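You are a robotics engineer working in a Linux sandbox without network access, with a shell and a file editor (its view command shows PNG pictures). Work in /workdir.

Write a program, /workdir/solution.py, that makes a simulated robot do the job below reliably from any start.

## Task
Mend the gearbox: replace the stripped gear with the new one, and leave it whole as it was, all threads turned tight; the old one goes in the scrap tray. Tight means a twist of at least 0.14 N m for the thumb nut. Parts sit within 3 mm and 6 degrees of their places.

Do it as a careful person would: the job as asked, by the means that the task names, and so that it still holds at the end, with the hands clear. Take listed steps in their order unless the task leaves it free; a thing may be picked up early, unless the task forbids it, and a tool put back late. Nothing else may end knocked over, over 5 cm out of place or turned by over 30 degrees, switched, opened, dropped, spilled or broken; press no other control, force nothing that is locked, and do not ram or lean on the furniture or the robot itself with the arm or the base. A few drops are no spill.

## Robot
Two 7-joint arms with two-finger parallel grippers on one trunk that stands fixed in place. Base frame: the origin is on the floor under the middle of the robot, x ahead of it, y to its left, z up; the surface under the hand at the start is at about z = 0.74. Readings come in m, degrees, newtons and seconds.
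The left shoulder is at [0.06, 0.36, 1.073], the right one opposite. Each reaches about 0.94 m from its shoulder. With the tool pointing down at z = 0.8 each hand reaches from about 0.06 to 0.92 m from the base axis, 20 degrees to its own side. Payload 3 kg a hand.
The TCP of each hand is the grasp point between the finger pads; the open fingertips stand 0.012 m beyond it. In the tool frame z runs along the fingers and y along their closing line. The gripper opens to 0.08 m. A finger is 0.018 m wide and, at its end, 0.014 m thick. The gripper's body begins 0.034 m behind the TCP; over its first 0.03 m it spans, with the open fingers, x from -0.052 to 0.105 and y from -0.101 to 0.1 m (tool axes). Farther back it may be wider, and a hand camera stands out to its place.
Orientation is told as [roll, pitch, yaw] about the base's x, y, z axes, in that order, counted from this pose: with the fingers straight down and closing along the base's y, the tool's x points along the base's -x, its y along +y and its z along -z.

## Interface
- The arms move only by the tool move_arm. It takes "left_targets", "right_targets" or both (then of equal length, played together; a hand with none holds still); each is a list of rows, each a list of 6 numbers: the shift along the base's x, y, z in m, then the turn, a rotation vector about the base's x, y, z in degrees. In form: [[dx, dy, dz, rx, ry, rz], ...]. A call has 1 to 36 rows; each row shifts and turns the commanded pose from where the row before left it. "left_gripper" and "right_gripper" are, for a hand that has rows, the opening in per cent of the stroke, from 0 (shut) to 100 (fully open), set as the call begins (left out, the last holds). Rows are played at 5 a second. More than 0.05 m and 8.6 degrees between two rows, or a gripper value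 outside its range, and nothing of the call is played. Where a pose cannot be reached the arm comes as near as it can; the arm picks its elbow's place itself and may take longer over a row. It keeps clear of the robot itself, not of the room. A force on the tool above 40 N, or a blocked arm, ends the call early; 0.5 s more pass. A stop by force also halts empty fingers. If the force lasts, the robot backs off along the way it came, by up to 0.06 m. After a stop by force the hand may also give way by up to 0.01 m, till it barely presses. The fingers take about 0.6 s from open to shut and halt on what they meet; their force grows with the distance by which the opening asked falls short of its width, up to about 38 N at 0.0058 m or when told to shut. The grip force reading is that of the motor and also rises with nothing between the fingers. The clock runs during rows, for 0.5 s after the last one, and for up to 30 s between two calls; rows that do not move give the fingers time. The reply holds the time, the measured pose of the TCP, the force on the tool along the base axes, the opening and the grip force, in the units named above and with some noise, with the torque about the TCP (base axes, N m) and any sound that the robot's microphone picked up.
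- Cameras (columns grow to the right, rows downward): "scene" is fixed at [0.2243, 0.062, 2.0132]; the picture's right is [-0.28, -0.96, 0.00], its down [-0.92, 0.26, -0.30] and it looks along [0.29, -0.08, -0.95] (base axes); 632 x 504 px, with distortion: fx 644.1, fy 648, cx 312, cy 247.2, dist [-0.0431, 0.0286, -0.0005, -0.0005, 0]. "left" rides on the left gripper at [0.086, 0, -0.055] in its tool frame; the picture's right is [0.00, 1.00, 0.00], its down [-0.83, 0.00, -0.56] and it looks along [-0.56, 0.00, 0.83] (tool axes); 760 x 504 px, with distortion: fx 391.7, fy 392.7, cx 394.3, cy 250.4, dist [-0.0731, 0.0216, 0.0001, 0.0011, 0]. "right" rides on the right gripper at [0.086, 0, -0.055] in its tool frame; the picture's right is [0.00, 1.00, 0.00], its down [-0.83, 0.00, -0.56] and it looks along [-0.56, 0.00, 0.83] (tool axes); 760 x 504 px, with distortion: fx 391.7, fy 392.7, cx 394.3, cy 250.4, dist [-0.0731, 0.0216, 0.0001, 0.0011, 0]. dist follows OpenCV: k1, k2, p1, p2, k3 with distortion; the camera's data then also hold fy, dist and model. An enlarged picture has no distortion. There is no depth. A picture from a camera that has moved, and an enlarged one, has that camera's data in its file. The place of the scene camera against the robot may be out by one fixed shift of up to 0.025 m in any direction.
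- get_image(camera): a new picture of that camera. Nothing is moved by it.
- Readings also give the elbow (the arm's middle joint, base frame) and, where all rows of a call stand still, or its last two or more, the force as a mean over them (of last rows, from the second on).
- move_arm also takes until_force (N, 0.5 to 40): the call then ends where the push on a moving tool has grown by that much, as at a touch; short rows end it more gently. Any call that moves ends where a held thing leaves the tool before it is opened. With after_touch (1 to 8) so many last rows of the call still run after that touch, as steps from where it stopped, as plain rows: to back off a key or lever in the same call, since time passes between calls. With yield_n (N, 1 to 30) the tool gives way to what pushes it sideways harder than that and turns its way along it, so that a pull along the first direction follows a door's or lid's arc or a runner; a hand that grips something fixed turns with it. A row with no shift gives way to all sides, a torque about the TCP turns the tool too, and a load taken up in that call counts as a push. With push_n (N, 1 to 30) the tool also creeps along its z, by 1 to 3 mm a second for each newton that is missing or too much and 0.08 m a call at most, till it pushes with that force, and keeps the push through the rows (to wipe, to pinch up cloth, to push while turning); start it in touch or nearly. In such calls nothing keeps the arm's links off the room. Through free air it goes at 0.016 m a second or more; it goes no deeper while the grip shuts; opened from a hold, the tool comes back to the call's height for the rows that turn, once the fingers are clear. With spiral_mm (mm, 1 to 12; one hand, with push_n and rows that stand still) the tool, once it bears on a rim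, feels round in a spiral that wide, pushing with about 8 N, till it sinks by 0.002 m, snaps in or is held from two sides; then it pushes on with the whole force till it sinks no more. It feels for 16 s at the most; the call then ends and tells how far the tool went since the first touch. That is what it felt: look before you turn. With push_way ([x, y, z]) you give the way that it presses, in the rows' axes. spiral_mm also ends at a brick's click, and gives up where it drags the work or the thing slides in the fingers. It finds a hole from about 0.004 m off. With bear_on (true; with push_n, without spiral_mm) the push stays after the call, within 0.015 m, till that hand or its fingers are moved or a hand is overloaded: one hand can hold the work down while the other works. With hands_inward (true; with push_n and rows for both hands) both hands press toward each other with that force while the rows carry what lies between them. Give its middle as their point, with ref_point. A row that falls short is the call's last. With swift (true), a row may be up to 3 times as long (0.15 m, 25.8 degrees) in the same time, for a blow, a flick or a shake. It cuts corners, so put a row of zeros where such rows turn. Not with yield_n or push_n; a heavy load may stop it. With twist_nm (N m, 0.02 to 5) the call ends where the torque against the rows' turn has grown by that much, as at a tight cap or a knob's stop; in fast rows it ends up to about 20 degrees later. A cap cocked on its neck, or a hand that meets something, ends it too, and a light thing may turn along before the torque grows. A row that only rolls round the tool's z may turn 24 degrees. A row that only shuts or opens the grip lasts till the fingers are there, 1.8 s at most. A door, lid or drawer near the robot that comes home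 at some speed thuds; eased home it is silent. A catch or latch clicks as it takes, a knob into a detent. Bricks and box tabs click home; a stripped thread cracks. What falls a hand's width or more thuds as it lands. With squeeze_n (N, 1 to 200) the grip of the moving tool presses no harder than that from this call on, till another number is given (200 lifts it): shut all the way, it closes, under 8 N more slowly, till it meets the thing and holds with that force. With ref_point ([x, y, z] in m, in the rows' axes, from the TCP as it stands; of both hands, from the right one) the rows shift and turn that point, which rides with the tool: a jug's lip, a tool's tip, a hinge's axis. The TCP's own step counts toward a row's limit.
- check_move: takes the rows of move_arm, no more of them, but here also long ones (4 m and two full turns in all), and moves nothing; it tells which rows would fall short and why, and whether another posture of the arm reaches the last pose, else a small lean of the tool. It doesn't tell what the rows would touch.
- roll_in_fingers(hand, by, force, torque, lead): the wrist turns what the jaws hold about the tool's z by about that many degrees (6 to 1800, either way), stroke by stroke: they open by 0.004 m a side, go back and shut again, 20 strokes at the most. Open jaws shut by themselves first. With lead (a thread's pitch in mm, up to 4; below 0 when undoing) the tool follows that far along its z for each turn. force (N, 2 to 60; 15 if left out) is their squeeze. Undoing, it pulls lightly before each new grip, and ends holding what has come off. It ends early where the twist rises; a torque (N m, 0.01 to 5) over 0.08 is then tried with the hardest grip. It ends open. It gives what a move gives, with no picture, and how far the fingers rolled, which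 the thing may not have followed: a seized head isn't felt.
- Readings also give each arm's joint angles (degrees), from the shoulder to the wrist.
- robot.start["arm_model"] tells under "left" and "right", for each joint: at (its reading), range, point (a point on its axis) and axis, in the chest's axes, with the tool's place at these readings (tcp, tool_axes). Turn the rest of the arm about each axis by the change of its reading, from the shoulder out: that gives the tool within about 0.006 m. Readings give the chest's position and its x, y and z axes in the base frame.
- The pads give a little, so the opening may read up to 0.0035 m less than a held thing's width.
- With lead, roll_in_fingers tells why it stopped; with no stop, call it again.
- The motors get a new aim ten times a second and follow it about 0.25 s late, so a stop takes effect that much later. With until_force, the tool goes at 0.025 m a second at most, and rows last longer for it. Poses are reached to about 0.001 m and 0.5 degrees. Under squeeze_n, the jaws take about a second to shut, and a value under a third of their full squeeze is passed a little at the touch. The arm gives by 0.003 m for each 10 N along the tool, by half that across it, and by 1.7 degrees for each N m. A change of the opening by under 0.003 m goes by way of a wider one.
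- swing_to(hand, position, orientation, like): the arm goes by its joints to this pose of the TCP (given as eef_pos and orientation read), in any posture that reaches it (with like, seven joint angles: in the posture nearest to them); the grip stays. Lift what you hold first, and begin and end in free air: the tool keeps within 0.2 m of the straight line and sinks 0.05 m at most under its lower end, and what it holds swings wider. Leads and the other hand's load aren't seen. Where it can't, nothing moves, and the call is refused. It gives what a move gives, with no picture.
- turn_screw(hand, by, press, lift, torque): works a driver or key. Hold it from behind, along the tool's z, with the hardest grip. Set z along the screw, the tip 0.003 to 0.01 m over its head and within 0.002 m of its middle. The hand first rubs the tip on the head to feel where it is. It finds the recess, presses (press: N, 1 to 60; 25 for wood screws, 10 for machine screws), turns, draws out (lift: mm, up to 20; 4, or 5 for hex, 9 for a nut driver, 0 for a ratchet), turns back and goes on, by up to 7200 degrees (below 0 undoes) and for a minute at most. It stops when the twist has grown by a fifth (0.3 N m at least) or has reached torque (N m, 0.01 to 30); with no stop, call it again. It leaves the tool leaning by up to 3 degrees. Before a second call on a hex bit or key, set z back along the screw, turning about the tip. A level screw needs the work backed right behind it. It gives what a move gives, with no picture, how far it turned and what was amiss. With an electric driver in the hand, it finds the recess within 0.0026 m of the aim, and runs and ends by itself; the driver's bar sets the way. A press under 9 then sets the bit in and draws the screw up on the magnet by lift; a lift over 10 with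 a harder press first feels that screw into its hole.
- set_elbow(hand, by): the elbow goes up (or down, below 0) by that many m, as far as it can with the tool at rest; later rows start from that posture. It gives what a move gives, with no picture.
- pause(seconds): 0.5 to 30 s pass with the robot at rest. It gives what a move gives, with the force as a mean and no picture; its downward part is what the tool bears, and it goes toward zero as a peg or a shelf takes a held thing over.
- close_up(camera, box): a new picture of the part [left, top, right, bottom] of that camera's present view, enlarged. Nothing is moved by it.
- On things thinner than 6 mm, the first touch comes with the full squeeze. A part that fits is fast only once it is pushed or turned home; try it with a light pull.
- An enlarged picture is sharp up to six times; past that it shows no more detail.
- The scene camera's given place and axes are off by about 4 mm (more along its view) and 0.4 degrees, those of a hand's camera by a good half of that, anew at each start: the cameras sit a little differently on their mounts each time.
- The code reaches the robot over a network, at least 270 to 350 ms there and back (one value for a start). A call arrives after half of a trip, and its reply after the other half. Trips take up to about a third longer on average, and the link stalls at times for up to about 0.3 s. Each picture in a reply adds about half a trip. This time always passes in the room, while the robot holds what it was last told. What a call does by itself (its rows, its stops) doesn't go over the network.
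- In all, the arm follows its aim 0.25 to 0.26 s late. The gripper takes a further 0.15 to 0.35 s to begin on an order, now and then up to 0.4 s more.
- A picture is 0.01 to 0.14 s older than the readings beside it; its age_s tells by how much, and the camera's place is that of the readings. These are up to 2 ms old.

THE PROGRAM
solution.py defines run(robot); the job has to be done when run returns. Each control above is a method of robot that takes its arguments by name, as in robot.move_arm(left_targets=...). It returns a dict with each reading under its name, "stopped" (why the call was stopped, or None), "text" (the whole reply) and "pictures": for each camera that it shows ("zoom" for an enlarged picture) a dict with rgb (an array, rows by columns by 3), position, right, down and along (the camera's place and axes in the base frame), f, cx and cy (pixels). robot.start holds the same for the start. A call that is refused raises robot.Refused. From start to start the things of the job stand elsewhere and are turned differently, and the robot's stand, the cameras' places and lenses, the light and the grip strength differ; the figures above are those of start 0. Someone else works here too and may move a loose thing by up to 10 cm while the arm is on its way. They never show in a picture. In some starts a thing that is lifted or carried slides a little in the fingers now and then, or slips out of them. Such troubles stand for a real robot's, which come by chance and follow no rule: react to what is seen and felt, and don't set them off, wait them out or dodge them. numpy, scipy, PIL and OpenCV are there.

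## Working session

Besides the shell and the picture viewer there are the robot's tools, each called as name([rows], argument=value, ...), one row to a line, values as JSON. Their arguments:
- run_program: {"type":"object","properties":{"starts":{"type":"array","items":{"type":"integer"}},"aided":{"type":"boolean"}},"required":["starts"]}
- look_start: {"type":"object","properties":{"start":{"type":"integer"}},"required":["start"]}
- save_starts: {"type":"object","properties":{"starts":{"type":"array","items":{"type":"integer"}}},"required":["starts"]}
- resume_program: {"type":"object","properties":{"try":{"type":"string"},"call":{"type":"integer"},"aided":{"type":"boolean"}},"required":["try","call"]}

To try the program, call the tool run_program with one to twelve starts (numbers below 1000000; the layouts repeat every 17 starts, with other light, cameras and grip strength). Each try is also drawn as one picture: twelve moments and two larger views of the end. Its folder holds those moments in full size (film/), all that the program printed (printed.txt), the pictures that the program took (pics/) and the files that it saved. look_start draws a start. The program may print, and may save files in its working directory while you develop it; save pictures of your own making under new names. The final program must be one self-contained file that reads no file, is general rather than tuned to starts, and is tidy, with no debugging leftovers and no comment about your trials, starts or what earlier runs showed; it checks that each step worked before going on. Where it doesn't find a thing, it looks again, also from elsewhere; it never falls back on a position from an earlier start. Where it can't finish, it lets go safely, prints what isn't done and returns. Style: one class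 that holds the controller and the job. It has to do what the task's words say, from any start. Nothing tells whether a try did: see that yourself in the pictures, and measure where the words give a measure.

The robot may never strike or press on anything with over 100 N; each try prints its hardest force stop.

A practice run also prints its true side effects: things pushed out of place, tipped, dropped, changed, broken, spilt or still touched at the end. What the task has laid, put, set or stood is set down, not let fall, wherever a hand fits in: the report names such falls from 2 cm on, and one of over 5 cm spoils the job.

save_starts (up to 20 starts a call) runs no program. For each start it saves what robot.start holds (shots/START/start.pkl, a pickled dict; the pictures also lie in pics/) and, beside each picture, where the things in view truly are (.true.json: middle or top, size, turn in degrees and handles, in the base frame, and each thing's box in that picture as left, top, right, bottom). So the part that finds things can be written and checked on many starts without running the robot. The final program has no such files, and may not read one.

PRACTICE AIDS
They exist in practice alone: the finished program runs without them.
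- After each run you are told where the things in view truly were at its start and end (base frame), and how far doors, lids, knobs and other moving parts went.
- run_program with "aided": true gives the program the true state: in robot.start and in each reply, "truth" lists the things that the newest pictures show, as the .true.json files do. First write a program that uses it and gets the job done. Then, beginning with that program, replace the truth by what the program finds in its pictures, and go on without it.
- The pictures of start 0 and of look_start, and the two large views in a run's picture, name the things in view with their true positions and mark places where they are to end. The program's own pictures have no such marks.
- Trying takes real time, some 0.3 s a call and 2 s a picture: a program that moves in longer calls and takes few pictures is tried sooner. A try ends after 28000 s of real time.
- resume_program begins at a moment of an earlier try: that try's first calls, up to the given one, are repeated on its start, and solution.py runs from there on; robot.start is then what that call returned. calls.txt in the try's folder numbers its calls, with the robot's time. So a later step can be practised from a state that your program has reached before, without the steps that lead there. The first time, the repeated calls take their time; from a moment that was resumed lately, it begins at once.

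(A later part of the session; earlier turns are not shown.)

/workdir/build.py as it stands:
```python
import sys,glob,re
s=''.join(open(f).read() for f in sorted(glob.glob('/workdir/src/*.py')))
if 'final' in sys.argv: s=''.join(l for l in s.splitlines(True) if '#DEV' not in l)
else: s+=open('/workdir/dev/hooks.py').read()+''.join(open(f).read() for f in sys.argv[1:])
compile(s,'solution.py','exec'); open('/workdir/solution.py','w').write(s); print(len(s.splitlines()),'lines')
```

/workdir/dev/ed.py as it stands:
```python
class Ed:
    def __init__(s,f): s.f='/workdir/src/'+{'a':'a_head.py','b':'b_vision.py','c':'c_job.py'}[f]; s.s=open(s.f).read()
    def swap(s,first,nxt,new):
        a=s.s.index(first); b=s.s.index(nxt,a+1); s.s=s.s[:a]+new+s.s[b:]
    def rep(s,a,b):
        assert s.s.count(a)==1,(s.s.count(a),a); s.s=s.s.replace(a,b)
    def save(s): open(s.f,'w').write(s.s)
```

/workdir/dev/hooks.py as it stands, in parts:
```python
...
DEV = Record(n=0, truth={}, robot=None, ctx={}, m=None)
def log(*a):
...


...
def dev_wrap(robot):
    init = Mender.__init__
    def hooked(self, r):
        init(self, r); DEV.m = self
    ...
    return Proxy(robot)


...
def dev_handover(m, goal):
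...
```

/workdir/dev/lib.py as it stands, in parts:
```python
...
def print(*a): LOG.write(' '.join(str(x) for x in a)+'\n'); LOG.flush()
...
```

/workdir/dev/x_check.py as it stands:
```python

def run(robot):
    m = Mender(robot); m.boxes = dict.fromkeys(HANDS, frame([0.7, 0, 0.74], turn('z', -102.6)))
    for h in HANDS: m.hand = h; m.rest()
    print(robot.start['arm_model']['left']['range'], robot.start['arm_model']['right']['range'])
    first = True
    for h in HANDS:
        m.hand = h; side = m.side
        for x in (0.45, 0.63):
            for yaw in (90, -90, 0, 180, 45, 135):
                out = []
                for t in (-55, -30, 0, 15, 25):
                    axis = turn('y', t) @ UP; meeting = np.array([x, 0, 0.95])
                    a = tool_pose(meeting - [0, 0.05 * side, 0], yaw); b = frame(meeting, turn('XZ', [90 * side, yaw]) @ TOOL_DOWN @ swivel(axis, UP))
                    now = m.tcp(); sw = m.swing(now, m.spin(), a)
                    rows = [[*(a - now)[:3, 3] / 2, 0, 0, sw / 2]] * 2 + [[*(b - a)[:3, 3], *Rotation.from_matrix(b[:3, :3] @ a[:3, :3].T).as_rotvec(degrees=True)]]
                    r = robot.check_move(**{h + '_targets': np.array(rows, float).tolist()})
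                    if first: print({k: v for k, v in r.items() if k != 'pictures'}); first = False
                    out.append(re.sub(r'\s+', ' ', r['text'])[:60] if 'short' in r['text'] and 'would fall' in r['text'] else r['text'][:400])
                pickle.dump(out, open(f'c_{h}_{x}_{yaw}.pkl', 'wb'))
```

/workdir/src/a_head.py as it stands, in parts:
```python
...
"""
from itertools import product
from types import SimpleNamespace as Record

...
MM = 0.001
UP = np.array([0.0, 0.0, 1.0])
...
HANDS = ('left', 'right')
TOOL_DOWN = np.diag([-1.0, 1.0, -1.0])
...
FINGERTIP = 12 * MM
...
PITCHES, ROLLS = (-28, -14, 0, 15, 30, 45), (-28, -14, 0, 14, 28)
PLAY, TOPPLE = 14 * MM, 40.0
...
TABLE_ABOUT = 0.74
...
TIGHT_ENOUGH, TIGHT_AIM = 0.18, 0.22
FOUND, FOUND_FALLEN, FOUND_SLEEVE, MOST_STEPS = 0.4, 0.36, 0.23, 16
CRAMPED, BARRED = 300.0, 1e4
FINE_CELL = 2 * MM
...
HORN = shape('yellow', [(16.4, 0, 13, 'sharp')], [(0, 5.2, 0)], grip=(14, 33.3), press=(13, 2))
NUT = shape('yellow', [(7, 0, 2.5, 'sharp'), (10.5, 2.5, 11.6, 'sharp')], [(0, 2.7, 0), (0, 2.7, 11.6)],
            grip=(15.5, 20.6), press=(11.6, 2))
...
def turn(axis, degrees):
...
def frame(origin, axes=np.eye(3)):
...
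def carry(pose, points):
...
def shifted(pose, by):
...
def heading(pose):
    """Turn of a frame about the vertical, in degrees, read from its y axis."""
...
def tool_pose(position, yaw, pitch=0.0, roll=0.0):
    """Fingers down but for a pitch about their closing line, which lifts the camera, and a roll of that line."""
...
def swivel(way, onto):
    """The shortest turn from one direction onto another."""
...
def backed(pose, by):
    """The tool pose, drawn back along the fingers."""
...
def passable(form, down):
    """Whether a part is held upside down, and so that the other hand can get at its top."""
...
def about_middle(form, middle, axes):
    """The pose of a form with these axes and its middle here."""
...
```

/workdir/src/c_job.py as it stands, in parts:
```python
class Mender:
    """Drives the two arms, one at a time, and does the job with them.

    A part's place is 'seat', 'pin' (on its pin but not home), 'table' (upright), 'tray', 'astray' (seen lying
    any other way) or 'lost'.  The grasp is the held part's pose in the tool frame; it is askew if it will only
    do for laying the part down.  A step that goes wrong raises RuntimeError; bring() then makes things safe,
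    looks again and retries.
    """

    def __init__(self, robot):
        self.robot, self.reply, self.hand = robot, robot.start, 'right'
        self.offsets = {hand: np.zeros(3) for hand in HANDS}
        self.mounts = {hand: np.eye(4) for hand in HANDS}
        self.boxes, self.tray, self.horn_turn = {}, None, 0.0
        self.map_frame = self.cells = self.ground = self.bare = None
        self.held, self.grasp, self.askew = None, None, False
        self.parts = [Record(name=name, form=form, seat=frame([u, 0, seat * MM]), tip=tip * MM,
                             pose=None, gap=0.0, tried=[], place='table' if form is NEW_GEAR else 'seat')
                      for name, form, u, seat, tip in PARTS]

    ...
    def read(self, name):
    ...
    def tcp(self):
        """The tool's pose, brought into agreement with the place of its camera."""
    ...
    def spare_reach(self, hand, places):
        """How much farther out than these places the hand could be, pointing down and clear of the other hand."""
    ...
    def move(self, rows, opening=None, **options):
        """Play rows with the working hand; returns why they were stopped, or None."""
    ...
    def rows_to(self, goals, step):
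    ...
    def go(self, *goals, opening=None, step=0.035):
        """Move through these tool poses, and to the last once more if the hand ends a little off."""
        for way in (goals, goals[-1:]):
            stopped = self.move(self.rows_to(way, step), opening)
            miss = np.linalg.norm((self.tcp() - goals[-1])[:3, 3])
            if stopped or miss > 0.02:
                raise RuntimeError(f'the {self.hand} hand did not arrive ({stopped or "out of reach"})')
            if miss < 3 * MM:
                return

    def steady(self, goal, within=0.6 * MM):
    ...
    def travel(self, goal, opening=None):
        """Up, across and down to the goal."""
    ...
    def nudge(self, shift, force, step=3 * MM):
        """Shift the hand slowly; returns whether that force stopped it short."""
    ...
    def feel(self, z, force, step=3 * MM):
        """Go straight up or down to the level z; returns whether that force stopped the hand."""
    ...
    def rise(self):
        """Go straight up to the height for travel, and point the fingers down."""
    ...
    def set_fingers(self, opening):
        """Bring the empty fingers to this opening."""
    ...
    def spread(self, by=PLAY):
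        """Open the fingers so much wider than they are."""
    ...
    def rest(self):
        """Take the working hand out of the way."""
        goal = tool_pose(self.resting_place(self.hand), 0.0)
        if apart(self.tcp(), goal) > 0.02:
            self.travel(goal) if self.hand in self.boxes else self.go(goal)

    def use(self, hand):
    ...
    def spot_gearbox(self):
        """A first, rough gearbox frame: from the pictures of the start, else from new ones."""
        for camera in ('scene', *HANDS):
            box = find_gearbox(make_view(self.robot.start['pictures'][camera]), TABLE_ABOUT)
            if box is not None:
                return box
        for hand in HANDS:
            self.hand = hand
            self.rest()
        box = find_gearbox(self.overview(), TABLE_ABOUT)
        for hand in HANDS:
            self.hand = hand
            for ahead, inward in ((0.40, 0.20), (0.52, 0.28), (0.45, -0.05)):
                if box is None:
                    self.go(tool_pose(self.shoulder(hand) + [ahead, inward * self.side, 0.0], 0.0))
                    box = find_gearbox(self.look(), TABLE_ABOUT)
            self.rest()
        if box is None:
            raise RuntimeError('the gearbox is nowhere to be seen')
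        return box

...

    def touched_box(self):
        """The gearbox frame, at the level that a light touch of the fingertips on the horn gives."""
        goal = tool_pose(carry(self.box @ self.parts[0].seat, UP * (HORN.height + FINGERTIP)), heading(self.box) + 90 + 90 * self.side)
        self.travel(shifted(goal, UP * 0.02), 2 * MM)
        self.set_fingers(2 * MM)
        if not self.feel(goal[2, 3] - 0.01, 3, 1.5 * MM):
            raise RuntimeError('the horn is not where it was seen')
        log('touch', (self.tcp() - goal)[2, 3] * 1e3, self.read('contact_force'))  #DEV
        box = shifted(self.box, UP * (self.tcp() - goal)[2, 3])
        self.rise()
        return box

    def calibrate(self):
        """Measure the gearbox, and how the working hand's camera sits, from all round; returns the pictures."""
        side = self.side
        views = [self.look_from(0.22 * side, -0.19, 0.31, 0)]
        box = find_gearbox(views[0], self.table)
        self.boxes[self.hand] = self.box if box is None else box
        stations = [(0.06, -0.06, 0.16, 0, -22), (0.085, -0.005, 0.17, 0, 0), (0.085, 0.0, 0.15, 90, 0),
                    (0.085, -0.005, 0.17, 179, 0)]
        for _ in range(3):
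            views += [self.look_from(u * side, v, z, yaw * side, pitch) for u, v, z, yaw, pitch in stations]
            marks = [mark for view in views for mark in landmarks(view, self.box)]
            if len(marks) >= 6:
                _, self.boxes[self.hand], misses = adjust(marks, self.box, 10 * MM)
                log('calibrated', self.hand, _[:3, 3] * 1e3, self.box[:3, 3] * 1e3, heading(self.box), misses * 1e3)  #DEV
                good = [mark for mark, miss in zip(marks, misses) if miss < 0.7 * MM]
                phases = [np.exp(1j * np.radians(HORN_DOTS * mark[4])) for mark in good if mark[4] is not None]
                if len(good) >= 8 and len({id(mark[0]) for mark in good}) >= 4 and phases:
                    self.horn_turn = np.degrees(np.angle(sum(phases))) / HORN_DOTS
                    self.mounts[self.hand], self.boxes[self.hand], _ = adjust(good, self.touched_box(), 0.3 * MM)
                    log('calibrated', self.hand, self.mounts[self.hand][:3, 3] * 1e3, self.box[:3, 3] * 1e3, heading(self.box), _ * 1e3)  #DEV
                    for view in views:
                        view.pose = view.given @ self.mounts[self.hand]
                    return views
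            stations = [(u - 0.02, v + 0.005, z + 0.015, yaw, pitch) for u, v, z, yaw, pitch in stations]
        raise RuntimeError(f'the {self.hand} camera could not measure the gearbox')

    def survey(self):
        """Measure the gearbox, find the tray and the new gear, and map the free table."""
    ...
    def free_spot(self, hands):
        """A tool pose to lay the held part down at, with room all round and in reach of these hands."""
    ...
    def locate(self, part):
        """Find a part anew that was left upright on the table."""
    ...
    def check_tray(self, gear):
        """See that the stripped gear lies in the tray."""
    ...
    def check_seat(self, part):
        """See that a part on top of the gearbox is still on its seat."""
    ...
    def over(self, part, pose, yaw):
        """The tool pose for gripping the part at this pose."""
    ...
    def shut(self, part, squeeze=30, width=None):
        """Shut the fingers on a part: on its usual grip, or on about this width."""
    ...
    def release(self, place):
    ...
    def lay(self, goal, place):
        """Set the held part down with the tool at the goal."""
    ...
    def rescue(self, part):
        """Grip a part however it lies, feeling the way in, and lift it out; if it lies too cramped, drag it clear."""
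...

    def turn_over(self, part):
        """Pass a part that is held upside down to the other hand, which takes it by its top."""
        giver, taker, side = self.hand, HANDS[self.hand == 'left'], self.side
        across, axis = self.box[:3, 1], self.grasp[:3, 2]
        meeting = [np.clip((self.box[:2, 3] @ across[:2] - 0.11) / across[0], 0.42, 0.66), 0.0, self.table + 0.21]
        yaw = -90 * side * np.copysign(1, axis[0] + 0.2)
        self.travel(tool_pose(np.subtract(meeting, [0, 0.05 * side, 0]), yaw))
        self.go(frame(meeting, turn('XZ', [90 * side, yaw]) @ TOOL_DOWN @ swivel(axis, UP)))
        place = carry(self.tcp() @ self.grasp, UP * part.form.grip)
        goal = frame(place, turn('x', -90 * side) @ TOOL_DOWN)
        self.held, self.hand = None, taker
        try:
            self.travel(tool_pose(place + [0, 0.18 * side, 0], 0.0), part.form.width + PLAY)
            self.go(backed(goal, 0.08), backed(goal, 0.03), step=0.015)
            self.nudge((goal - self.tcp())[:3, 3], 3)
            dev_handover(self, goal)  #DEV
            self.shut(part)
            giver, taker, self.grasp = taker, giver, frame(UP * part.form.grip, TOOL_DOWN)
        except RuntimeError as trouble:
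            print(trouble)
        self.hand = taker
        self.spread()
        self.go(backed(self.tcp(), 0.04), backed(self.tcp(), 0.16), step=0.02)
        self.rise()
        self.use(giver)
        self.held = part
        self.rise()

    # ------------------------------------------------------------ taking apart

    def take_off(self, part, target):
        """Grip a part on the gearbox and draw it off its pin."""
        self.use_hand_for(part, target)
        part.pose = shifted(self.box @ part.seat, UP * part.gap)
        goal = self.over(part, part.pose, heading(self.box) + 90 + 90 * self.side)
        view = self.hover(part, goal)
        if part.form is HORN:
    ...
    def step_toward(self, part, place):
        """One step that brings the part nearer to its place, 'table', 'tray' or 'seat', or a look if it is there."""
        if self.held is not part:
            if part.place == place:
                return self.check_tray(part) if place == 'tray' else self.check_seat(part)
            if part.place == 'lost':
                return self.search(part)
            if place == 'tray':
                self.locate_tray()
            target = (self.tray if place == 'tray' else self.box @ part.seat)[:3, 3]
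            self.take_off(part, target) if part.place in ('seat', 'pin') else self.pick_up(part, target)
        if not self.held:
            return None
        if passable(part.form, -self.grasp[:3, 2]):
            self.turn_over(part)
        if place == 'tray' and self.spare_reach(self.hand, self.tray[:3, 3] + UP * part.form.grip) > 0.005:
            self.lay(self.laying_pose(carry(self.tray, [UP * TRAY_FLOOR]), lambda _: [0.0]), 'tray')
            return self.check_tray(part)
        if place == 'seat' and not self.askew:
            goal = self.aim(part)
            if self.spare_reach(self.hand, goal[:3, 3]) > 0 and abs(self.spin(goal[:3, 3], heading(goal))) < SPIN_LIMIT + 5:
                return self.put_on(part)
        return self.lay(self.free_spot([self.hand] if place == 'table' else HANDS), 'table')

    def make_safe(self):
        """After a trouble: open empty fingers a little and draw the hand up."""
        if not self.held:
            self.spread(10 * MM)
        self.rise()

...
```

```bash
cd /workdir; cp -r src dev/src_v5; python - <<'E'
exec(open('/workdir/dev/ed.py').read())
e=Ed('a')
e.rep("from itertools import product\n","from contextlib import suppress\nfrom itertools import product\n")
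e.rep("FOUND, FOUND_FALLEN, FOUND_SLEEVE, MOST_STEPS = 0.4, 0.36, 0.23, 16\n","FOUND, FOUND_FALLEN, FOUND_SLEEVE = 0.4, 0.36, 0.23\nMOST_STEPS, MOST_BUMPS = 16, 3\n")
e.save()
e=Ed('c')
e.rep("""    do for laying the part down.  A step that goes wrong raises RuntimeError; bring() then makes things safe,
    looks again and retries.
""","""    do for laying the part down.  A step that goes wrong raises RuntimeError, and is tried again once things are
    made safe; LookupError means that the job cannot go on.
""")
e.rep("        self.held, self.grasp, self.askew = None, None, False\n","        self.held, self.grasp, self.askew, self.bumps = None, None, False, 0\n")
e.rep("""            miss = np.linalg.norm((self.tcp() - goals[-1])[:3, 3])
            if stopped or miss > 0.02:
""","""            miss = np.linalg.norm((self.tcp() - goals[-1])[:3, 3])
            self.bumps += bool(stopped)
            if stopped and self.bumps > MOST_BUMPS:
                raise LookupError('the hands keep meeting something')
            if stopped or miss > 0.02:
""")
e.rep("""            raise RuntimeError('the gearbox is nowhere to be seen')""","""            raise LookupError('the gearbox is nowhere to be seen')""")
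e.swap("    def touched_box(self):","    def calibrate(self):",'''    def touched_box(self):
        """The gearbox frame, at the level that a light touch on the nearer nut gives, if the hand reaches that."""
        nut = self.parts[1 if self.hand == 'right' else 2]
        goal = tool_pose(carry(self.box @ nut.seat, UP * (NUT.height + FINGERTIP)), heading(self.box) + 90 + 90 * self.side)
        if self.spare_reach(self.hand, goal[:3, 3]) < 0.01:
            return self.box
        self.travel(shifted(goal, UP * 0.02), 2 * MM)
        self.set_fingers(2 * MM)
        if not self.feel(goal[2, 3] - 0.01, 3, 1.5 * MM):
            raise RuntimeError(f'the {nut.name} is not where it was seen')
        log('touch', (self.tcp() - goal)[2, 3] * 1e3, self.read('contact_force'))  #DEV
        box = shifted(self.box, UP * (self.tcp() - goal)[2, 3])
        self.rise()
        return box

''')
e.swap("    def turn_over(self, part):","    # ------------------------------------------------------------ taking apart",'''    def turn_over(self, part):
        """Pass a part that is held upside down to the other hand, which takes it by its top."""
        giver, taker, side, across = self.hand, HANDS[self.hand == 'left'], self.side, self.box[:3, 1]
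        meeting = np.array([np.clip((self.box[:2, 3] @ across[:2] - 0.15) / across[0], 0.42, 0.66), 0.0, self.table + 0.23])
        stands = {taker: tool_pose(meeting + [0, 0.2 * side, 0], -90 * side), giver: tool_pose(meeting - [0, 0.05 * side, 0], 0)}
        self.travel(stands[giver])
        self.go(frame(meeting, turn('x', 90 * side) @ TOOL_DOWN @ swivel(self.grasp[:3, 2], UP)))
        goal = frame(carry(self.tcp() @ self.grasp, UP * part.form.grip), turn('x', -90 * side) @ stands[taker][:3, :3])
        self.held, self.hand, keeper = None, taker, giver
        try:
            self.travel(stands[taker], part.form.width + PLAY)
            self.go(backed(goal, 0.08), backed(goal, 0.03), step=0.015)
            self.nudge((goal - self.tcp())[:3, 3], 3)
            dev_handover(self, goal)  #DEV
            self.shut(part)
            self.hand, keeper, self.grasp = giver, taker, frame(UP * part.form.grip, TOOL_DOWN)
        except RuntimeError as trouble:
            print(trouble)
        empty = self.hand
        self.spread()
        for hand, stand in stands.items():
            self.hand = hand
            self.move(self.rows_to([backed(self.tcp(), 0.06)] * (hand == taker) + [stand], 0.02))
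        self.hand = empty
        try:
            self.rest()
        finally:
            self.hand, self.held = keeper, part

''')
e.swap("    def make_safe(self):","def run(robot):",'''    def attempt(self, step, *arguments):
        """Take a step; returns whether it went well, and else opens empty fingers a little and draws the hand up."""
        try:
            step(*arguments)
            return True
        except RuntimeError as trouble:
            print(f'{trouble}; trying again')
            log('TROUBLE', trouble)  #DEV
        with suppress(RuntimeError):
            if not self.held:
                self.spread(10 * MM)
            self.rise()
        return False

    def bring(self, part, place):
        for _ in range(MOST_STEPS):
            log('==', part.name, part.place, '->', place)  #DEV
            if self.attempt(self.step_toward, part, place) and part.place == place and not self.held:
                return
        raise LookupError(f'the {part.name} could not be brought to the {place}')

    def wind_up(self):
        """Set down what is still held, and take the hand out of the way."""
        with suppress(Exception):
            if self.held:
                self.lay(self.free_spot([self.hand]), 'table')
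        with suppress(Exception):
            if self.held:
                self.feel(self.table, 3)
                self.release('lost')
        with suppress(Exception):
            self.rest()

    def mend(self):
        """Take the gearbox apart, scrap the old gear, build up with the new one, and look the work over."""
        *others, old_gear, new_gear = self.parts
        steps = [(part, 'table') for part in others] + [(old_gear, 'tray')]
        steps += [(part, 'seat') for part in [new_gear] + others[::-1]]
        steps += [(part, 'seat') for part in others[:3]] + [(old_gear, 'tray')]
        try:
            if not any(self.attempt(self.survey) for _ in range(3)):
                raise LookupError('the bench could not be surveyed')
            while steps:
                self.bring(*steps[0])
                steps.pop(0)
            print('The gearbox is mended.')
        except Exception as trouble:
            log(traceback.format_exc())  #DEV
            print(f'Stopped: {trouble}. Not done or not confirmed:',
                  ', '.join(dict.fromkeys(f'{part.name} to the {place}' for part, place in steps)))
        self.wind_up()


''')
e.save()
E
python build.py; sed -n 300,559p src/b_vision.py
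```

```text
1962 lines
            return raised(pose, table)
    return None


def face(form):
    """Points on the form's upper faces, where it shows its colour."""
    if form.block is not None:
        return lattice([-0.085, 0.085], [-0.011, 0.011], 0.022) + UP * form.height
    return ring(0.7 * form.radius, max(form.drums)[2], np.arange(12) * np.pi / 6)


def find_part(view, form, near, reach, allowed=None):
    """The best fit of an upright part on the level of the pose near, within reach of it and where allowed(places).

    Returns its pose and its merit, from 0 to 1.
    """
    colours, guesses = likeness(view, form.colour), [near]
    if form.block is not None:
        guesses = [frame(near[:3, 3], turn('z', half) @ pose[:3, :3]) for half in (0, 180)
                   for pose, length, width in patches(view, form.colour, near[2, 3] + form.height)
                   if length > 0.1 and width > 0.015 and apart(pose, near) < reach + 0.06]
    best, best_merit = near, 0.0
    for guess in guesses:
        shifts = grid_of_shifts(reach, 2 * MM)
        shifts = shifts[allowed(guess[:3, 3] + shifts)] if allowed else shifts
        if not len(shifts):
            continue
        pixels = project(view, carry(guess, face(form)) + shifts[:, None])
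        colour = (sample(colours, pixels) * in_sight(view, pixels)).mean(1)
        shifts, colour = shifts[colour > 0.55], colour[colour > 0.55]
        score = colour * match(view, form, guess, shifts, 0.8 * MM) if len(shifts) else np.zeros(1)
        for _ in range(4):
            index = score.argmax()
            if score[index] < 0.12:
                break
            pose, share = settle(view, form, shifted(guess, shifts[index]), 2.5 * MM)
            if share * colour[index] > best_merit:
                best, best_merit = pose, share * colour[index]
            score[np.linalg.norm(shifts - shifts[index], axis=1) < 8 * MM] = 0
    return best, best_merit


def show_colour(view, form, others):
    """For each pixel: how well it could show the form and not a known thing of its colour, and whether it is bare table."""
    colours = likeness(view, form.colour)
    for other, at in others:
        if other.colour == form.colour or {other.colour, form.colour} == {'white', 'brown'}:
            cv2.fillConvexPoly(colours, cv2.convexHull(project(view, carry(at, hull(other, 1 * MM))).astype(np.int32)), 0)
    bare = cv2.erode(bare_table(view).astype(np.float32), np.ones((3, 3)))
    return np.dstack([colours * (1 - bare), bare])


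def colour_shown(views, colours, points):
    """For each set of points (..., point, 3): how much of it has the colour in the two pictures that show most.

    It is none where the pictures see through to the table.
    """
    shares = []
    for view, colour in zip(views, colours):
        pixels = project(view, points)
        shares.append((sample(colour, pixels) * in_sight(view, pixels)[..., None]).mean(-2))
    colour, bare = np.moveaxis(shares, -1, 0)
    return np.sort(colour, axis=0)[-2:].mean(0) * (bare.mean(0) < 0.3)


def edge_field(view, sigma):
    """For each pixel: a vector at twice the angle of its edge, as long as the edge is clear, from 0 to 1."""
    image, sigma = smoothed(view, sigma)
    if sigma not in view.fields:
        x, y = (cv2.Sobel(image, -1, *way, scale=sigma / 4) for way in ((1, 0), (0, 1)))
        xx, yy, xy = ((first * second).sum(-1) for first, second in ((x, x), (y, y), (x, y)))
        view.fields[sigma] = np.dstack([xx - yy, 2 * xy]) / (xx + yy + 0.1 ** 2)[..., None]
    return view.fields[sigma]


def alignment(views, form, pose, shifts, blur, others=()):
    """For each shift of the pose: how well the pictures' edges run along its outline, about 1 at best and 0 by chance.

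    Each stretch of the outline counts once, however many points crowd on it, and a long outline tells more.
    """
    total, length = np.zeros(len(shifts)), 1.0
    for view in views:
        points, tangents, toothed = outline(view, form, pose, others, stripes=6)
        points, scale = carry(pose, points), pixels_per_metre(view, pose[:3, 3])
        pixels, normals = across(view, points, tangents @ pose[:3, :3].T)
        _, stretch, crowd = np.unique(np.rint(pixels / (2.5 * MM * scale)) @ [1, 1e4], return_inverse=True, return_counts=True)
        (x, y), weights = normals.T, 1 / crowd[stretch]
        for group, width in ((~toothed, blur), (toothed, 1.1 * MM)):
            if group.any():
                pixels = project(view, points[group] + shifts[:, None])
                field, seen = sample(edge_field(view, width * scale), pixels), in_sight(view, pixels)
                total += (seen * (field[..., 0] * (x * x - y * y)[group] + field[..., 1] * (2 * x * y)[group])) @ weights[group]
        length += weights.sum()
    return total / np.sqrt(length * 0.4 * len(views) * len(form.edges[0]))


def attitudes(form, places):
    """Axes for every way that a round part can lie, or that a bar can which covers these places."""
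    if len(places) < 3:
        return []
    if form.block is not None:
        way = np.linalg.svd(places[:, :2] - places[:, :2].mean(0), full_matrices=False)[2][0]
        return turn('ZYX', np.array(list(product((-3, 0, 3, 177, 180, 183), range(-24, 25, 4), range(-90, 90, 15))))
                    + [np.degrees(np.arctan2(way[1], way[0])), 0, 0])
    return turn('ZY', [[yaw, slope] for slope in range(0, 91 if form.reversible else 181, 10)
                       for yaw in np.linspace(0, 360, int(27 * np.sin(np.radians(slope))) + 1, endpoint=False)])


def skyline(solids, places, margin):
    """For each place: the top level of those solids, each a form and a pose, that stand within a margin of it."""
    heights = np.full(places.shape[:-1], -np.inf)
    for form, pose in solids:
        offset = places[..., :2] - pose[:2, 3]
        if form.block is not None:
            inside = np.all(np.abs(offset @ pose[:2, :2]) < form.block[:2] + margin, axis=-1)
            heights[inside] = np.maximum(heights[inside], pose[2, 3] + form.height)
        for radius, _, top, _ in form.drums:
            inside = np.hypot(offset[..., 0], offset[..., 1]) < radius + margin
            heights[inside] = np.maximum(heights[inside], pose[2, 3] + top)
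    return heights


def resting(form, axes, floor, cells):
    """The places of the form's middle where it rests with these axes, lowered over the cells of the floor.

    It must be borne on both sides along its slope and must not be overhanging across it.
    """
    points, play = (hull(form) - form.middle) @ axes.T, 0.1 * form.radius + 0.4 * MM
    points = points[points[:, 2] < points[:, 2].min() + 0.045]
    under = cells[:, None] + np.rint(points[:, :2] / FINE_CELL).astype(int) @ [1, floor.columns]
    ways = ring(1, 0, np.arctan2(axes[1, 2], axes[0, 2]) + np.arange(4) * np.pi / 2)
    beyond = (points @ ways.T > [2 * MM, -play, 2 * MM, -play]).astype(np.float32)
    gaps, last = floor.near[under] - points[:, 2], np.inf
    for solid in floor.layers:
        heights = (solid[under] - points[:, 2]).max(1)
        borne = ((gaps > heights[:, None] - play) @ beyond).all(1) & (heights < last)
        yield np.c_[floor.places[cells[borne], :2], heights[borne]]
        last = heights


def find_fallen(views, form, floor, pin, others):
    """The best fit of a part, however it rests on the floor or hangs on its pin; returns its pose and its merit.

    The floor is a square grid of places, with the cells to be searched, the level of what is near each place, and
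    two layers of what is solid there: with and without the loose things, which a fall may have pushed away.
    The pin is a list of places.
    """
    colours = [show_colour(view, form, others) for view in views]
    core = 0.7 * (hull(form) - form.middle)
    core, guesses = core[::len(core) // 24], {}
    above = np.c_[floor.places[floor.cells, :2], floor.layers[-1][floor.cells]]
    shown = [colour_shown(views, colours, above[:, None] + ring(0.3 * form.radius, z, np.arange(3) * 2.1))
             for z in np.arange(6 * MM, form.radius + 8 * MM, 6 * MM)]
    cells = floor.cells[np.max(shown, axis=0) > 0.4]
    for axes in attitudes(form, floor.places[cells]):
        middles = np.vstack([*resting(form, axes, floor, cells), pin])
        colour = colour_shown(views, colours, middles[:, None] + core @ axes.T)
        tiles = np.floor(middles[:, :2] / 0.06) @ [1000, 1]
        for tile in np.unique(tiles[colour > 0.4]):
            chosen = (tiles == tile) & (colour > 0.4)
            here, key = middles[chosen], (tile, round(tilt(axes) / 10))
            scores = alignment(views, form, about_middle(form, here.mean(0), axes), here - here.mean(0), 0.7 * MM)
            scores *= 1 + colour[chosen]
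            if scores.max() > guesses.get(key, [0])[0]:
                guesses[key] = scores.max(), about_middle(form, here[scores.argmax()], axes)
    best, best_merit = None, 0.0
    for score, guess in sorted(guesses.values(), key=lambda guess: -guess[0])[:12]:
        pose, _ = fit(views, form, guess, np.array([1.5 * MM] * 3 + [4.0] * 3), 2.0 * MM, others)
        colour = colour_shown(views, colours, carry(pose, form.middle + core))
        merit = alignment(views, form, pose, np.zeros((1, 3)), 0.35 * MM, others)[0] * (1 + colour) / 2
        dev_fit(form, guess, pose, score, colour, merit)  #DEV
        if merit > best_merit:
            best, best_merit = pose, merit
    return best, best_merit


def slide_in_hand(view, form, pose):
    """How far below this pose the held part hangs."""
    drops = np.arange(-4 * MM, form.slack, 0.25 * MM)
    shifts = (lattice([-0.7 * MM, 0.7 * MM], [-0.7 * MM, 0.7 * MM], 0.7 * MM) - drops[:, None, None] * UP).reshape(-1, 3)
    scores = match(view, form, pose, shifts, 0.3 * MM, contrast=0.4, teeth=0.2)
    return drops[scores.reshape(len(drops), -1).mean(1).argmax()]


def bare_table(view):
    """The pixels that show nothing but the table top."""
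    image = smoothed(view, 1.4)[0]
    step = image - table_colour(view)
    slope = np.sqrt(sum(cv2.Sobel(image, -1, *way, scale=1 / 8) ** 2 for way in ((1, 0), (0, 1))).sum(-1))
    plain = (np.ptp(step, axis=-1) < 0.16) & ~view.blind
    plain &= slope < max(0.018, 3.5 * np.median(slope[plain])) if plain.any() else False
    plain = cv2.erode(plain.astype(np.uint8), np.ones((5, 5), np.uint8))
    count, labels, stats, _ = cv2.connectedComponentsWithStats(plain, connectivity=4)
    bare = np.zeros(plain.shape, np.uint8)
    for label in range(1, count):
        area = labels == label if stats[label, cv2.CC_STAT_AREA] > 0.04 * plain.size else None
        if area is not None and abs(np.median(step[area])) < 0.3:
            bare[area] = 1
    return cv2.dilate(cv2.morphologyEx(bare, cv2.MORPH_CLOSE, np.ones((3, 3), np.uint8)), np.ones((7, 7), np.uint8)) > 0


def finger_mask(view, tcp, width):
    """The pixels that the fingers cover at this opening."""
    mask = np.zeros(view.blind.shape, np.uint8)
    pad = [(x, y, z) for x in (0.0, 0.010) for y in (0.0, 0.016) for z in (-0.012, 0.013)]
    shank = [(x, y, z) for x in (-0.012, 0.012) for y, z in ((0.006, 0.012), (0.016, 0.012), (0.008, -0.034), (0.034, -0.034))]
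    for side in (-1, 1):
        for corners in (pad, shank):
            pixels = project(view, carry(tcp, (np.array(corners) + [0, width / 2, 0]) * [1, side, 1]))
            cv2.fillConvexPoly(mask, cv2.convexHull(pixels.astype(np.int32)), 1)
    return mask > 0


def landmarks(view, box):
    """The tops of the horn and the nuts that the picture shows near their seats.

    Each is (view, point in the gearbox frame, pixel, pixels per metre, the horn's turn or None).
    """
    for _, form, u, seat, _ in PARTS[:3]:
        pose = box @ frame([u, 0, seat * MM])
        if not in_sight(view, project(view, carry(pose, ring(form.radius, form.height, np.arange(8))))).all():
            continue
        pose, merit = find_part(view, form, pose, 14 * MM)
        pose, contrast = horn_dots(view, pose) if form is HORN else (pose, 1.0)
        if merit > FOUND and contrast > 0.1:
            yield (view, [u, 0, seat * MM + form.height], project(view, carry(pose, UP * form.height)),
                   pixels_per_metre(view, pose[:3, 3]), heading(pose) if form is HORN else None)


def adjust(marks, box, level_doubt):
    """The camera's error on its mount and the gearbox frame that best explain the landmarks, and each one's miss."""
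    spread = np.array([2 * MM, 2 * MM, 4 * MM, 0.005, 0.005, 0.005, 0.02, 0.02, level_doubt, 3.0])

    def unpack(x):
        x = x * spread
        return (frame(x[:3], Rotation.from_rotvec(x[3:6]).as_matrix()),
                frame(box[:3, 3] + x[6:9], turn('z', x[9]) @ box[:3, :3]))

    def misses(x):
        mount, moved = unpack(x)
        return np.array([project(view, carry(moved, point), view.given @ mount) - pixel for view, point, pixel, _, _ in marks])

    scales = np.array([mark[3] for mark in marks])[:, None]
    x = least_squares(lambda x: np.r_[(misses(x) / np.hypot(0.3, 0.1 * MM * scales)).ravel(), x],
                      np.zeros(len(spread)), loss='soft_l1', f_scale=2).x
    return (*unpack(x), np.linalg.norm(misses(x) / scales, axis=1))


def hand_surface(opening):
    """Points on the hand in the tool frame, with a small margin: fingers, body, what it carries, and wrist."""
    def sheet(xs, ys, z):
        return (lattice(xs, ys, 6.0) + UP * z) * MM

    half = opening / 2 / MM
    side = np.vstack([sheet([-9, 9], [half, half + 14], 12), sheet([-10, 10], [half, half + 16], 0),
                      sheet([-11, 11], [half + 16, half + 30], -18), sheet([-21, 21], [0, 103], -34),
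                      *[sheet([x, x], [0, 104], z) for x, z in ((-26, -55), (26, -55), (-33, -85), (33, -85))],
                      sheet([-55, -28], [0, 19], -43), sheet([72, 100], [0, 19], -48), sheet([112, 112], [0, 19], -66)])
    angles = np.linspace(0, 2 * np.pi, 24, endpoint=False)
    return np.vstack([side, side * [1, -1, 1], ring(0.05, -0.108, angles), ring(0.06, -0.17, angles), ring(0.06, -0.24, angles)])
```

```bash
cd /workdir; python - <<'E'
exec(open('/workdir/dev/ed.py').read())
e=Ed('c')
e.rep("""                return self.check_tray(part) if place == 'tray' else self.check_seat(part)
""","""                return {'table': self.locate, 'tray': self.check_tray, 'seat': self.check_seat}[place](part)
""")
e.rep("""        self.boxes, self.tray, self.horn_turn = {}, None, 0.0
""","""        self.boxes, self.tray, self.horn_turn = dict.fromkeys(HANDS, frame(UP * TABLE_ABOUT)), None, 0.0
""")
e.rep("""            self.travel(goal) if self.hand in self.boxes else self.go(goal)
""","""            self.travel(goal)
""")
e.save()
E
grep -c 'did not arrive' runs/0[12]*/log.txt | grep -v ':0'; grep -h 'did not arrive' runs/0[12]*/log.txt | cut -c1-150 | sort | uniq -c | sort -rn | head -20
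cat > dev/x_flip.py <<'E'

# ---- experiment: hand parts over whether they need it or not
_pick = Mender.pick_up
E
grep -n 'handover\|DROP\|TROUBLE' runs/023*/log.txt runs/024*/log.txt | cut -c1-170 | head -120
```

```text
runs/017_start0/log.txt:1
runs/019_start3/log.txt:18
runs/020_start11/log.txt:15
runs/023_start4/log.txt:1
runs/024_start12/log.txt:2
runs/024_start16/log.txt:14
     39 TROUBLE the right hand did not arrive (out of reach)
      1 TROUBLE the right hand did not arrive (stopped in row 9 (left hand): the force on the tool passed its limit at 51 N (the readings are from after the s
      1 TROUBLE the right hand did not arrive (stopped in row 8 (left hand): the force on the tool passed its limit at 49 N (the readings are from after the s
      1 TROUBLE the right hand did not arrive (stopped in row 5 (right hand): the force on the tool passed its limit at 42 N (the readings are from after the 
      1 TROUBLE the right hand did not arrive (stopped in row 5 (left hand): the force on the tool passed its limit at 49 N (the readings are from after the s
      1 TROUBLE the right hand did not arrive (stopped in row 4 (right hand): the force on the tool passed its limit at 40 N (the readings are from after the 
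      1 TROUBLE the right hand did not arrive (stopped in row 3 (right hand): the force on the tool passed its limit at 40 N (the readings are from after the 
      1 TROUBLE the right hand did not arrive (stopped in row 2 (right hand): the force on the tool passed its limit at 40 N (the readings are from after the 
      1 TROUBLE the right hand did not arrive (stopped in row 11 (right hand): the force on the tool passed its limit at 51 N (the readings are from after the
      1 TROUBLE the right hand did not arrive (stopped in row 11 (left hand): the force on the tool passed its limit at 48 N (the readings are from after the 
      1 TROUBLE the right hand did not arrive (stopped in row 1 (left hand): the force on the tool passed its limit at 46 N (the readings are from after the s
      1 TROUBLE the right hand did not arrive (stopped in row 1 (left hand): the force on the tool passed its limit at 41 N (the readings are from after the s
      1 TROUBLE the left hand did not arrive (stopped in row 2 (left hand): the held thing left the tool; the commanded pose is now the measured one)
runs/023_start1/log.txt:217:DROP left nut [-129.    -81.09   54.44]
runs/023_start1/log.txt:218:TROUBLE let fall
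runs/023_start1/log.txt:351:DROP stripped gear [-66.13  -1.83 116.54]
runs/023_start1/log.txt:352:TROUBLE let fall
runs/023_start10/log.txt:51:DROP horn [ 35.53 -18.9  116.21]
runs/023_start10/log.txt:52:TROUBLE let fall
runs/023_start10/log.txt:135:DROP right nut [109.9   21.08 110.61]
runs/023_start10/log.txt:136:TROUBLE let fall
runs/023_start10/log.txt:242:DROP bridge [  0.96  39.22 115.21]
runs/023_start10/log.txt:243:TROUBLE let fall
runs/023_start10/log.txt:277:DROP output gear [ 70.09 -58.44  82.11]
runs/023_start10/log.txt:278:TROUBLE let fall
runs/023_start10/log.txt:383:TROUBLE the new gear is no longer under the hand
runs/023_start10/log.txt:451:DROP sleeve [-34.29 -21.12 101.26]
runs/023_start10/log.txt:452:TROUBLE let fall
runs/023_start10/log.txt:493:TROUBLE the hand met something on its way down
runs/023_start4/log.txt:198:DROP left nut [-110.38  -19.61  110.61]
runs/023_start4/log.txt:199:TROUBLE let fall
runs/023_start4/log.txt:271:DROP output gear [ 34.3   38.85 121.9 ]
runs/023_start4/log.txt:272:TROUBLE let fall
runs/023_start4/log.txt:311:DROP blue gear [-39.9  -72.5   65.75]
runs/023_start4/log.txt:312:TROUBLE let fall
runs/023_start4/log.txt:403:DROP new gear [26.06 53.88 69.9 ]
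runs/023_start4/log.txt:404:TROUBLE let fall
runs/023_start4/log.txt:459:DROP new gear [-11.59  55.13  61.2 ]
runs/023_start4/log.txt:460:TROUBLE let fall
runs/023_start4/log.txt:502:TROUBLE the right hand did not arrive (out of reach)
runs/023_start6/log.txt:209:DROP left nut [-141.87  -58.52   97.96]
runs/023_start6/log.txt:210:TROUBLE let fall
runs/023_start6/log.txt:292:DROP blue gear [-36.03 -39.97 110.06]
runs/023_start6/log.txt:293:TROUBLE let fall
runs/023_start6/log.txt:326:DROP sleeve [-99.32 -53.77  76.71]
runs/023_start6/log.txt:327:TROUBLE let fall
runs/023_start6/log.txt:555:TROUBLE the fingers met something on their way down
runs/023_start6/log.txt:576:TROUBLE the hand met something on its way down
runs/023_start6/log.txt:617:DROP blue gear [-44.87 -45.91 109.51]
runs/023_start6/log.txt:618:TROUBLE let fall
runs/023_start6/log.txt:753:DROP output gear [ 76.59 -38.56 125.01]
runs/023_start6/log.txt:754:TROUBLE let fall
runs/023_start6/log.txt:887:DROP bridge [ -0.18 -69.11  71.06]
runs/023_start6/log.txt:888:TROUBLE let fall
runs/023_start6/log.txt:983:TROUBLE the fingers met something on their way down
runs/023_start6/log.txt:1205:TROUBLE the right nut slipped out of the fingers
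runs/023_start6/log.txt:1257:handover miss [-1.22  0.64  0.39]
runs/023_start8/log.txt:192:TROUBLE the left nut slipped out of the fingers
runs/023_start8/log.txt:299:DROP blue gear [-31.65 -71.1   62.94]
runs/023_start8/log.txt:300:TROUBLE let fall
runs/023_start8/log.txt:438:DROP sleeve [-77.95  61.46  57.74]
runs/023_start8/log.txt:439:TROUBLE let fall
runs/023_start8/log.txt:510:TROUBLE the blue gear is no longer under the hand
runs/023_start8/log.txt:583:DROP output gear [ 32.75  19.95 123.39]
runs/023_start8/log.txt:584:TROUBLE let fall
runs/023_start8/log.txt:632:handover miss [ 0.28  0.26 -4.88]
runs/023_start8/log.txt:776:TROUBLE the left nut slipped out of the fingers
runs/023_start8/log.txt:954:DROP right nut [130.32  39.03 103.56]
runs/023_start8/log.txt:955:TROUBLE let fall
runs/023_start8/log.txt:1112:DROP horn [ 36.11 -15.49 115.96]
runs/023_start8/log.txt:1113:TROUBLE let fall
runs/023_start9/log.txt:207:DROP left nut [-117.68  -59.96   99.93]
runs/023_start9/log.txt:208:TROUBLE let fall
runs/023_start9/log.txt:243:DROP bridge [  0.65  -0.99 116.83]
runs/023_start9/log.txt:244:TROUBLE let fall
runs/023_start9/log.txt:418:DROP new gear [ -0.45 -30.82 106.83]
runs/023_start9/log.txt:419:TROUBLE let fall
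runs/023_start9/log.txt:560:DROP sleeve [-22.06 -19.74 101.13]
runs/023_start9/log.txt:561:TROUBLE let fall
runs/023_start9/log.txt:691:DROP blue gear [  0.52   0.53 109.83]
runs/023_start9/log.txt:692:TROUBLE let fall
runs/023_start9/log.txt:1144:TROUBLE the horn is not on its seat
runs/024_start12/log.txt:72:DROP horn [ 30.06  50.39 115.38]
runs/024_start12/log.txt:73:TROUBLE let fall
runs/024_start12/log.txt:166:DROP right nut [139.47 -43.84  66.18]
runs/024_start12/log.txt:167:TROUBLE let fall
runs/024_start12/log.txt:258:DROP left nut [-90.02  39.28 109.53]
runs/024_start12/log.txt:259:TROUBLE let fall
runs/024_start12/log.txt:295:handover miss [-0.4   1.47 -0.7 ]
runs/024_start12/log.txt:301:TROUBLE the right hand did not arrive (out of reach)
runs/024_start12/log.txt:306:TROUBLE the right hand did not arrive (stopped in row 3 (right hand): the force on the tool passed its limit at 40 N (the readings are from a
runs/024_start12/log.txt:468:DROP sleeve [-55.53 -56.6   61.73]
runs/024_start12/log.txt:469:TROUBLE let fall
runs/024_start12/log.txt:503:DROP stripped gear [-76.43  -1.44 117.98]
runs/024_start12/log.txt:504:TROUBLE let fall
runs/024_start12/log.txt:728:TROUBLE the output gear is no longer under the hand
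runs/024_start12/log.txt:759:DROP output gear [ 35.42 -60.81 101.63]
runs/024_start12/log.txt:760:TROUBLE let fall
runs/024_start12/log.txt:920:DROP left nut [-89.6  -26.06 110.68]
runs/024_start12/log.txt:921:TROUBLE let fall
runs/024_start13/log.txt:127:DROP right nut [139.43 -43.78  65.47]
runs/024_start13/log.txt:128:TROUBLE let fall
runs/024_start13/log.txt:236:TROUBLE the bridge did not come to stand on the table
runs/024_start13/log.txt:264:DROP output gear [ 35.7   39.5  124.37]
runs/024_start13/log.txt:265:TROUBLE let fall
runs/024_start13/log.txt:312:DROP blue gear [  0.57  19.97 108.72]
runs/024_start13/log.txt:313:TROUBLE let fall
runs/024_start14/log.txt:68:DROP horn [ 76.06 -65.31  94.81]
runs/024_start14/log.txt:69:TROUBLE let fall
runs/024_start14/log.txt:245:DROP bridge [-11.4    0.97 115.98]
runs/024_start14/log.txt:246:TROUBLE let fall
runs/024_start14/log.txt:528:DROP sleeve [-34.53 -31.28 100.83]
runs/024_start14/log.txt:529:TROUBLE let fall
runs/024_start14/log.txt:570:DROP stripped gear [-36.41 -51.92 106.53]
runs/024_start14/log.txt:571:TROUBLE let fall
runs/024_start14/log.txt:810:DROP blue gear [-14.37 -15.48 109.28]
runs/024_start14/log.txt:811:TROUBLE let fall
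runs/024_start14/log.txt:1040:TROUBLE the bridge slipped out of the fingers
runs/024_start14/log.txt:1285:DROP right nut [ 90.62  -1.83 111.71]
runs/024_start14/log.txt:1286:TROUBLE let fall
runs/024_start16/log.txt:64:DROP horn [ 35.06 -80.52  81.45]
runs/024_start16/log.txt:65:TROUBLE let fall
runs/024_start16/log.txt:147:DROP right nut [100.42  11.72 112.25]
runs/024_start16/log.txt:148:TROUBLE let fall
runs/024_start16/log.txt:196:TROUBLE the right nut did not come to stand on the table
runs/024_start16/log.txt:300:DROP left nut [-110.28  -15.05  111.01]
runs/024_start16/log.txt:301:TROUBLE let fall
runs/024_start16/log.txt:350:DROP bridge [ -1.09 -11.8  115.41]
runs/024_start16/log.txt:351:TROUBLE let fall
runs/024_start16/log.txt:389:DROP output gear [ 44.49  -0.51 136.1 ]
runs/024_start16/log.txt:390:TROUBLE let fall
runs/024_start16/log.txt:439:DROP blue gear [ -0.99 -67.51  66.2 ]
runs/024_start16/log.txt:440:TROUBLE let fall
```

```bash
cd /workdir; cat > dev/x_flip.py <<'E'

# ---- experiment: hand the horn over in both directions, at several leans
def run(robot):
    global PITCHES, ROLLS
    robot = dev_wrap(robot)
    m = Mender(robot); m.survey()
    horn = m.parts[0]
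    m.take_off(horn, m.box[:3, 3]); m.lay(m.free_spot(HANDS), 'table')
    for hand, pitch in (('right', 0), ('left', 45), ('right', 45), ('left', -20), ('right', -20), ('left', 0)):
        log('==== CASE', hand, pitch)
        try:
            m.use(hand); m.locate(horn)
            keep = PITCHES, ROLLS; PITCHES, ROLLS = (pitch,), (0,)
            m.best_plan = lambda planner: planner()
            try: m.rescue(horn)
            finally: PITCHES, ROLLS = keep
            m.grasp = about_middle(HORN, carry(m.grasp, HORN.middle), m.grasp[:3, :3] @ turn('x', 180))
            log('passable', passable(HORN, -m.grasp[:3, 2]), m.grasp[:3, 2])
            m.turn_over(horn)
            log('KEEPER', m.hand, m.read('joint angles'))
            m.askew = False
            m.lay(m.free_spot(HANDS), 'table')
        except Exception as e:
            log('TROUBLE', traceback.format_exc()); m.wind_up(); return
    m.wind_up()
E
python build.py dev/x_flip.py
```

```text
1987 lines
```

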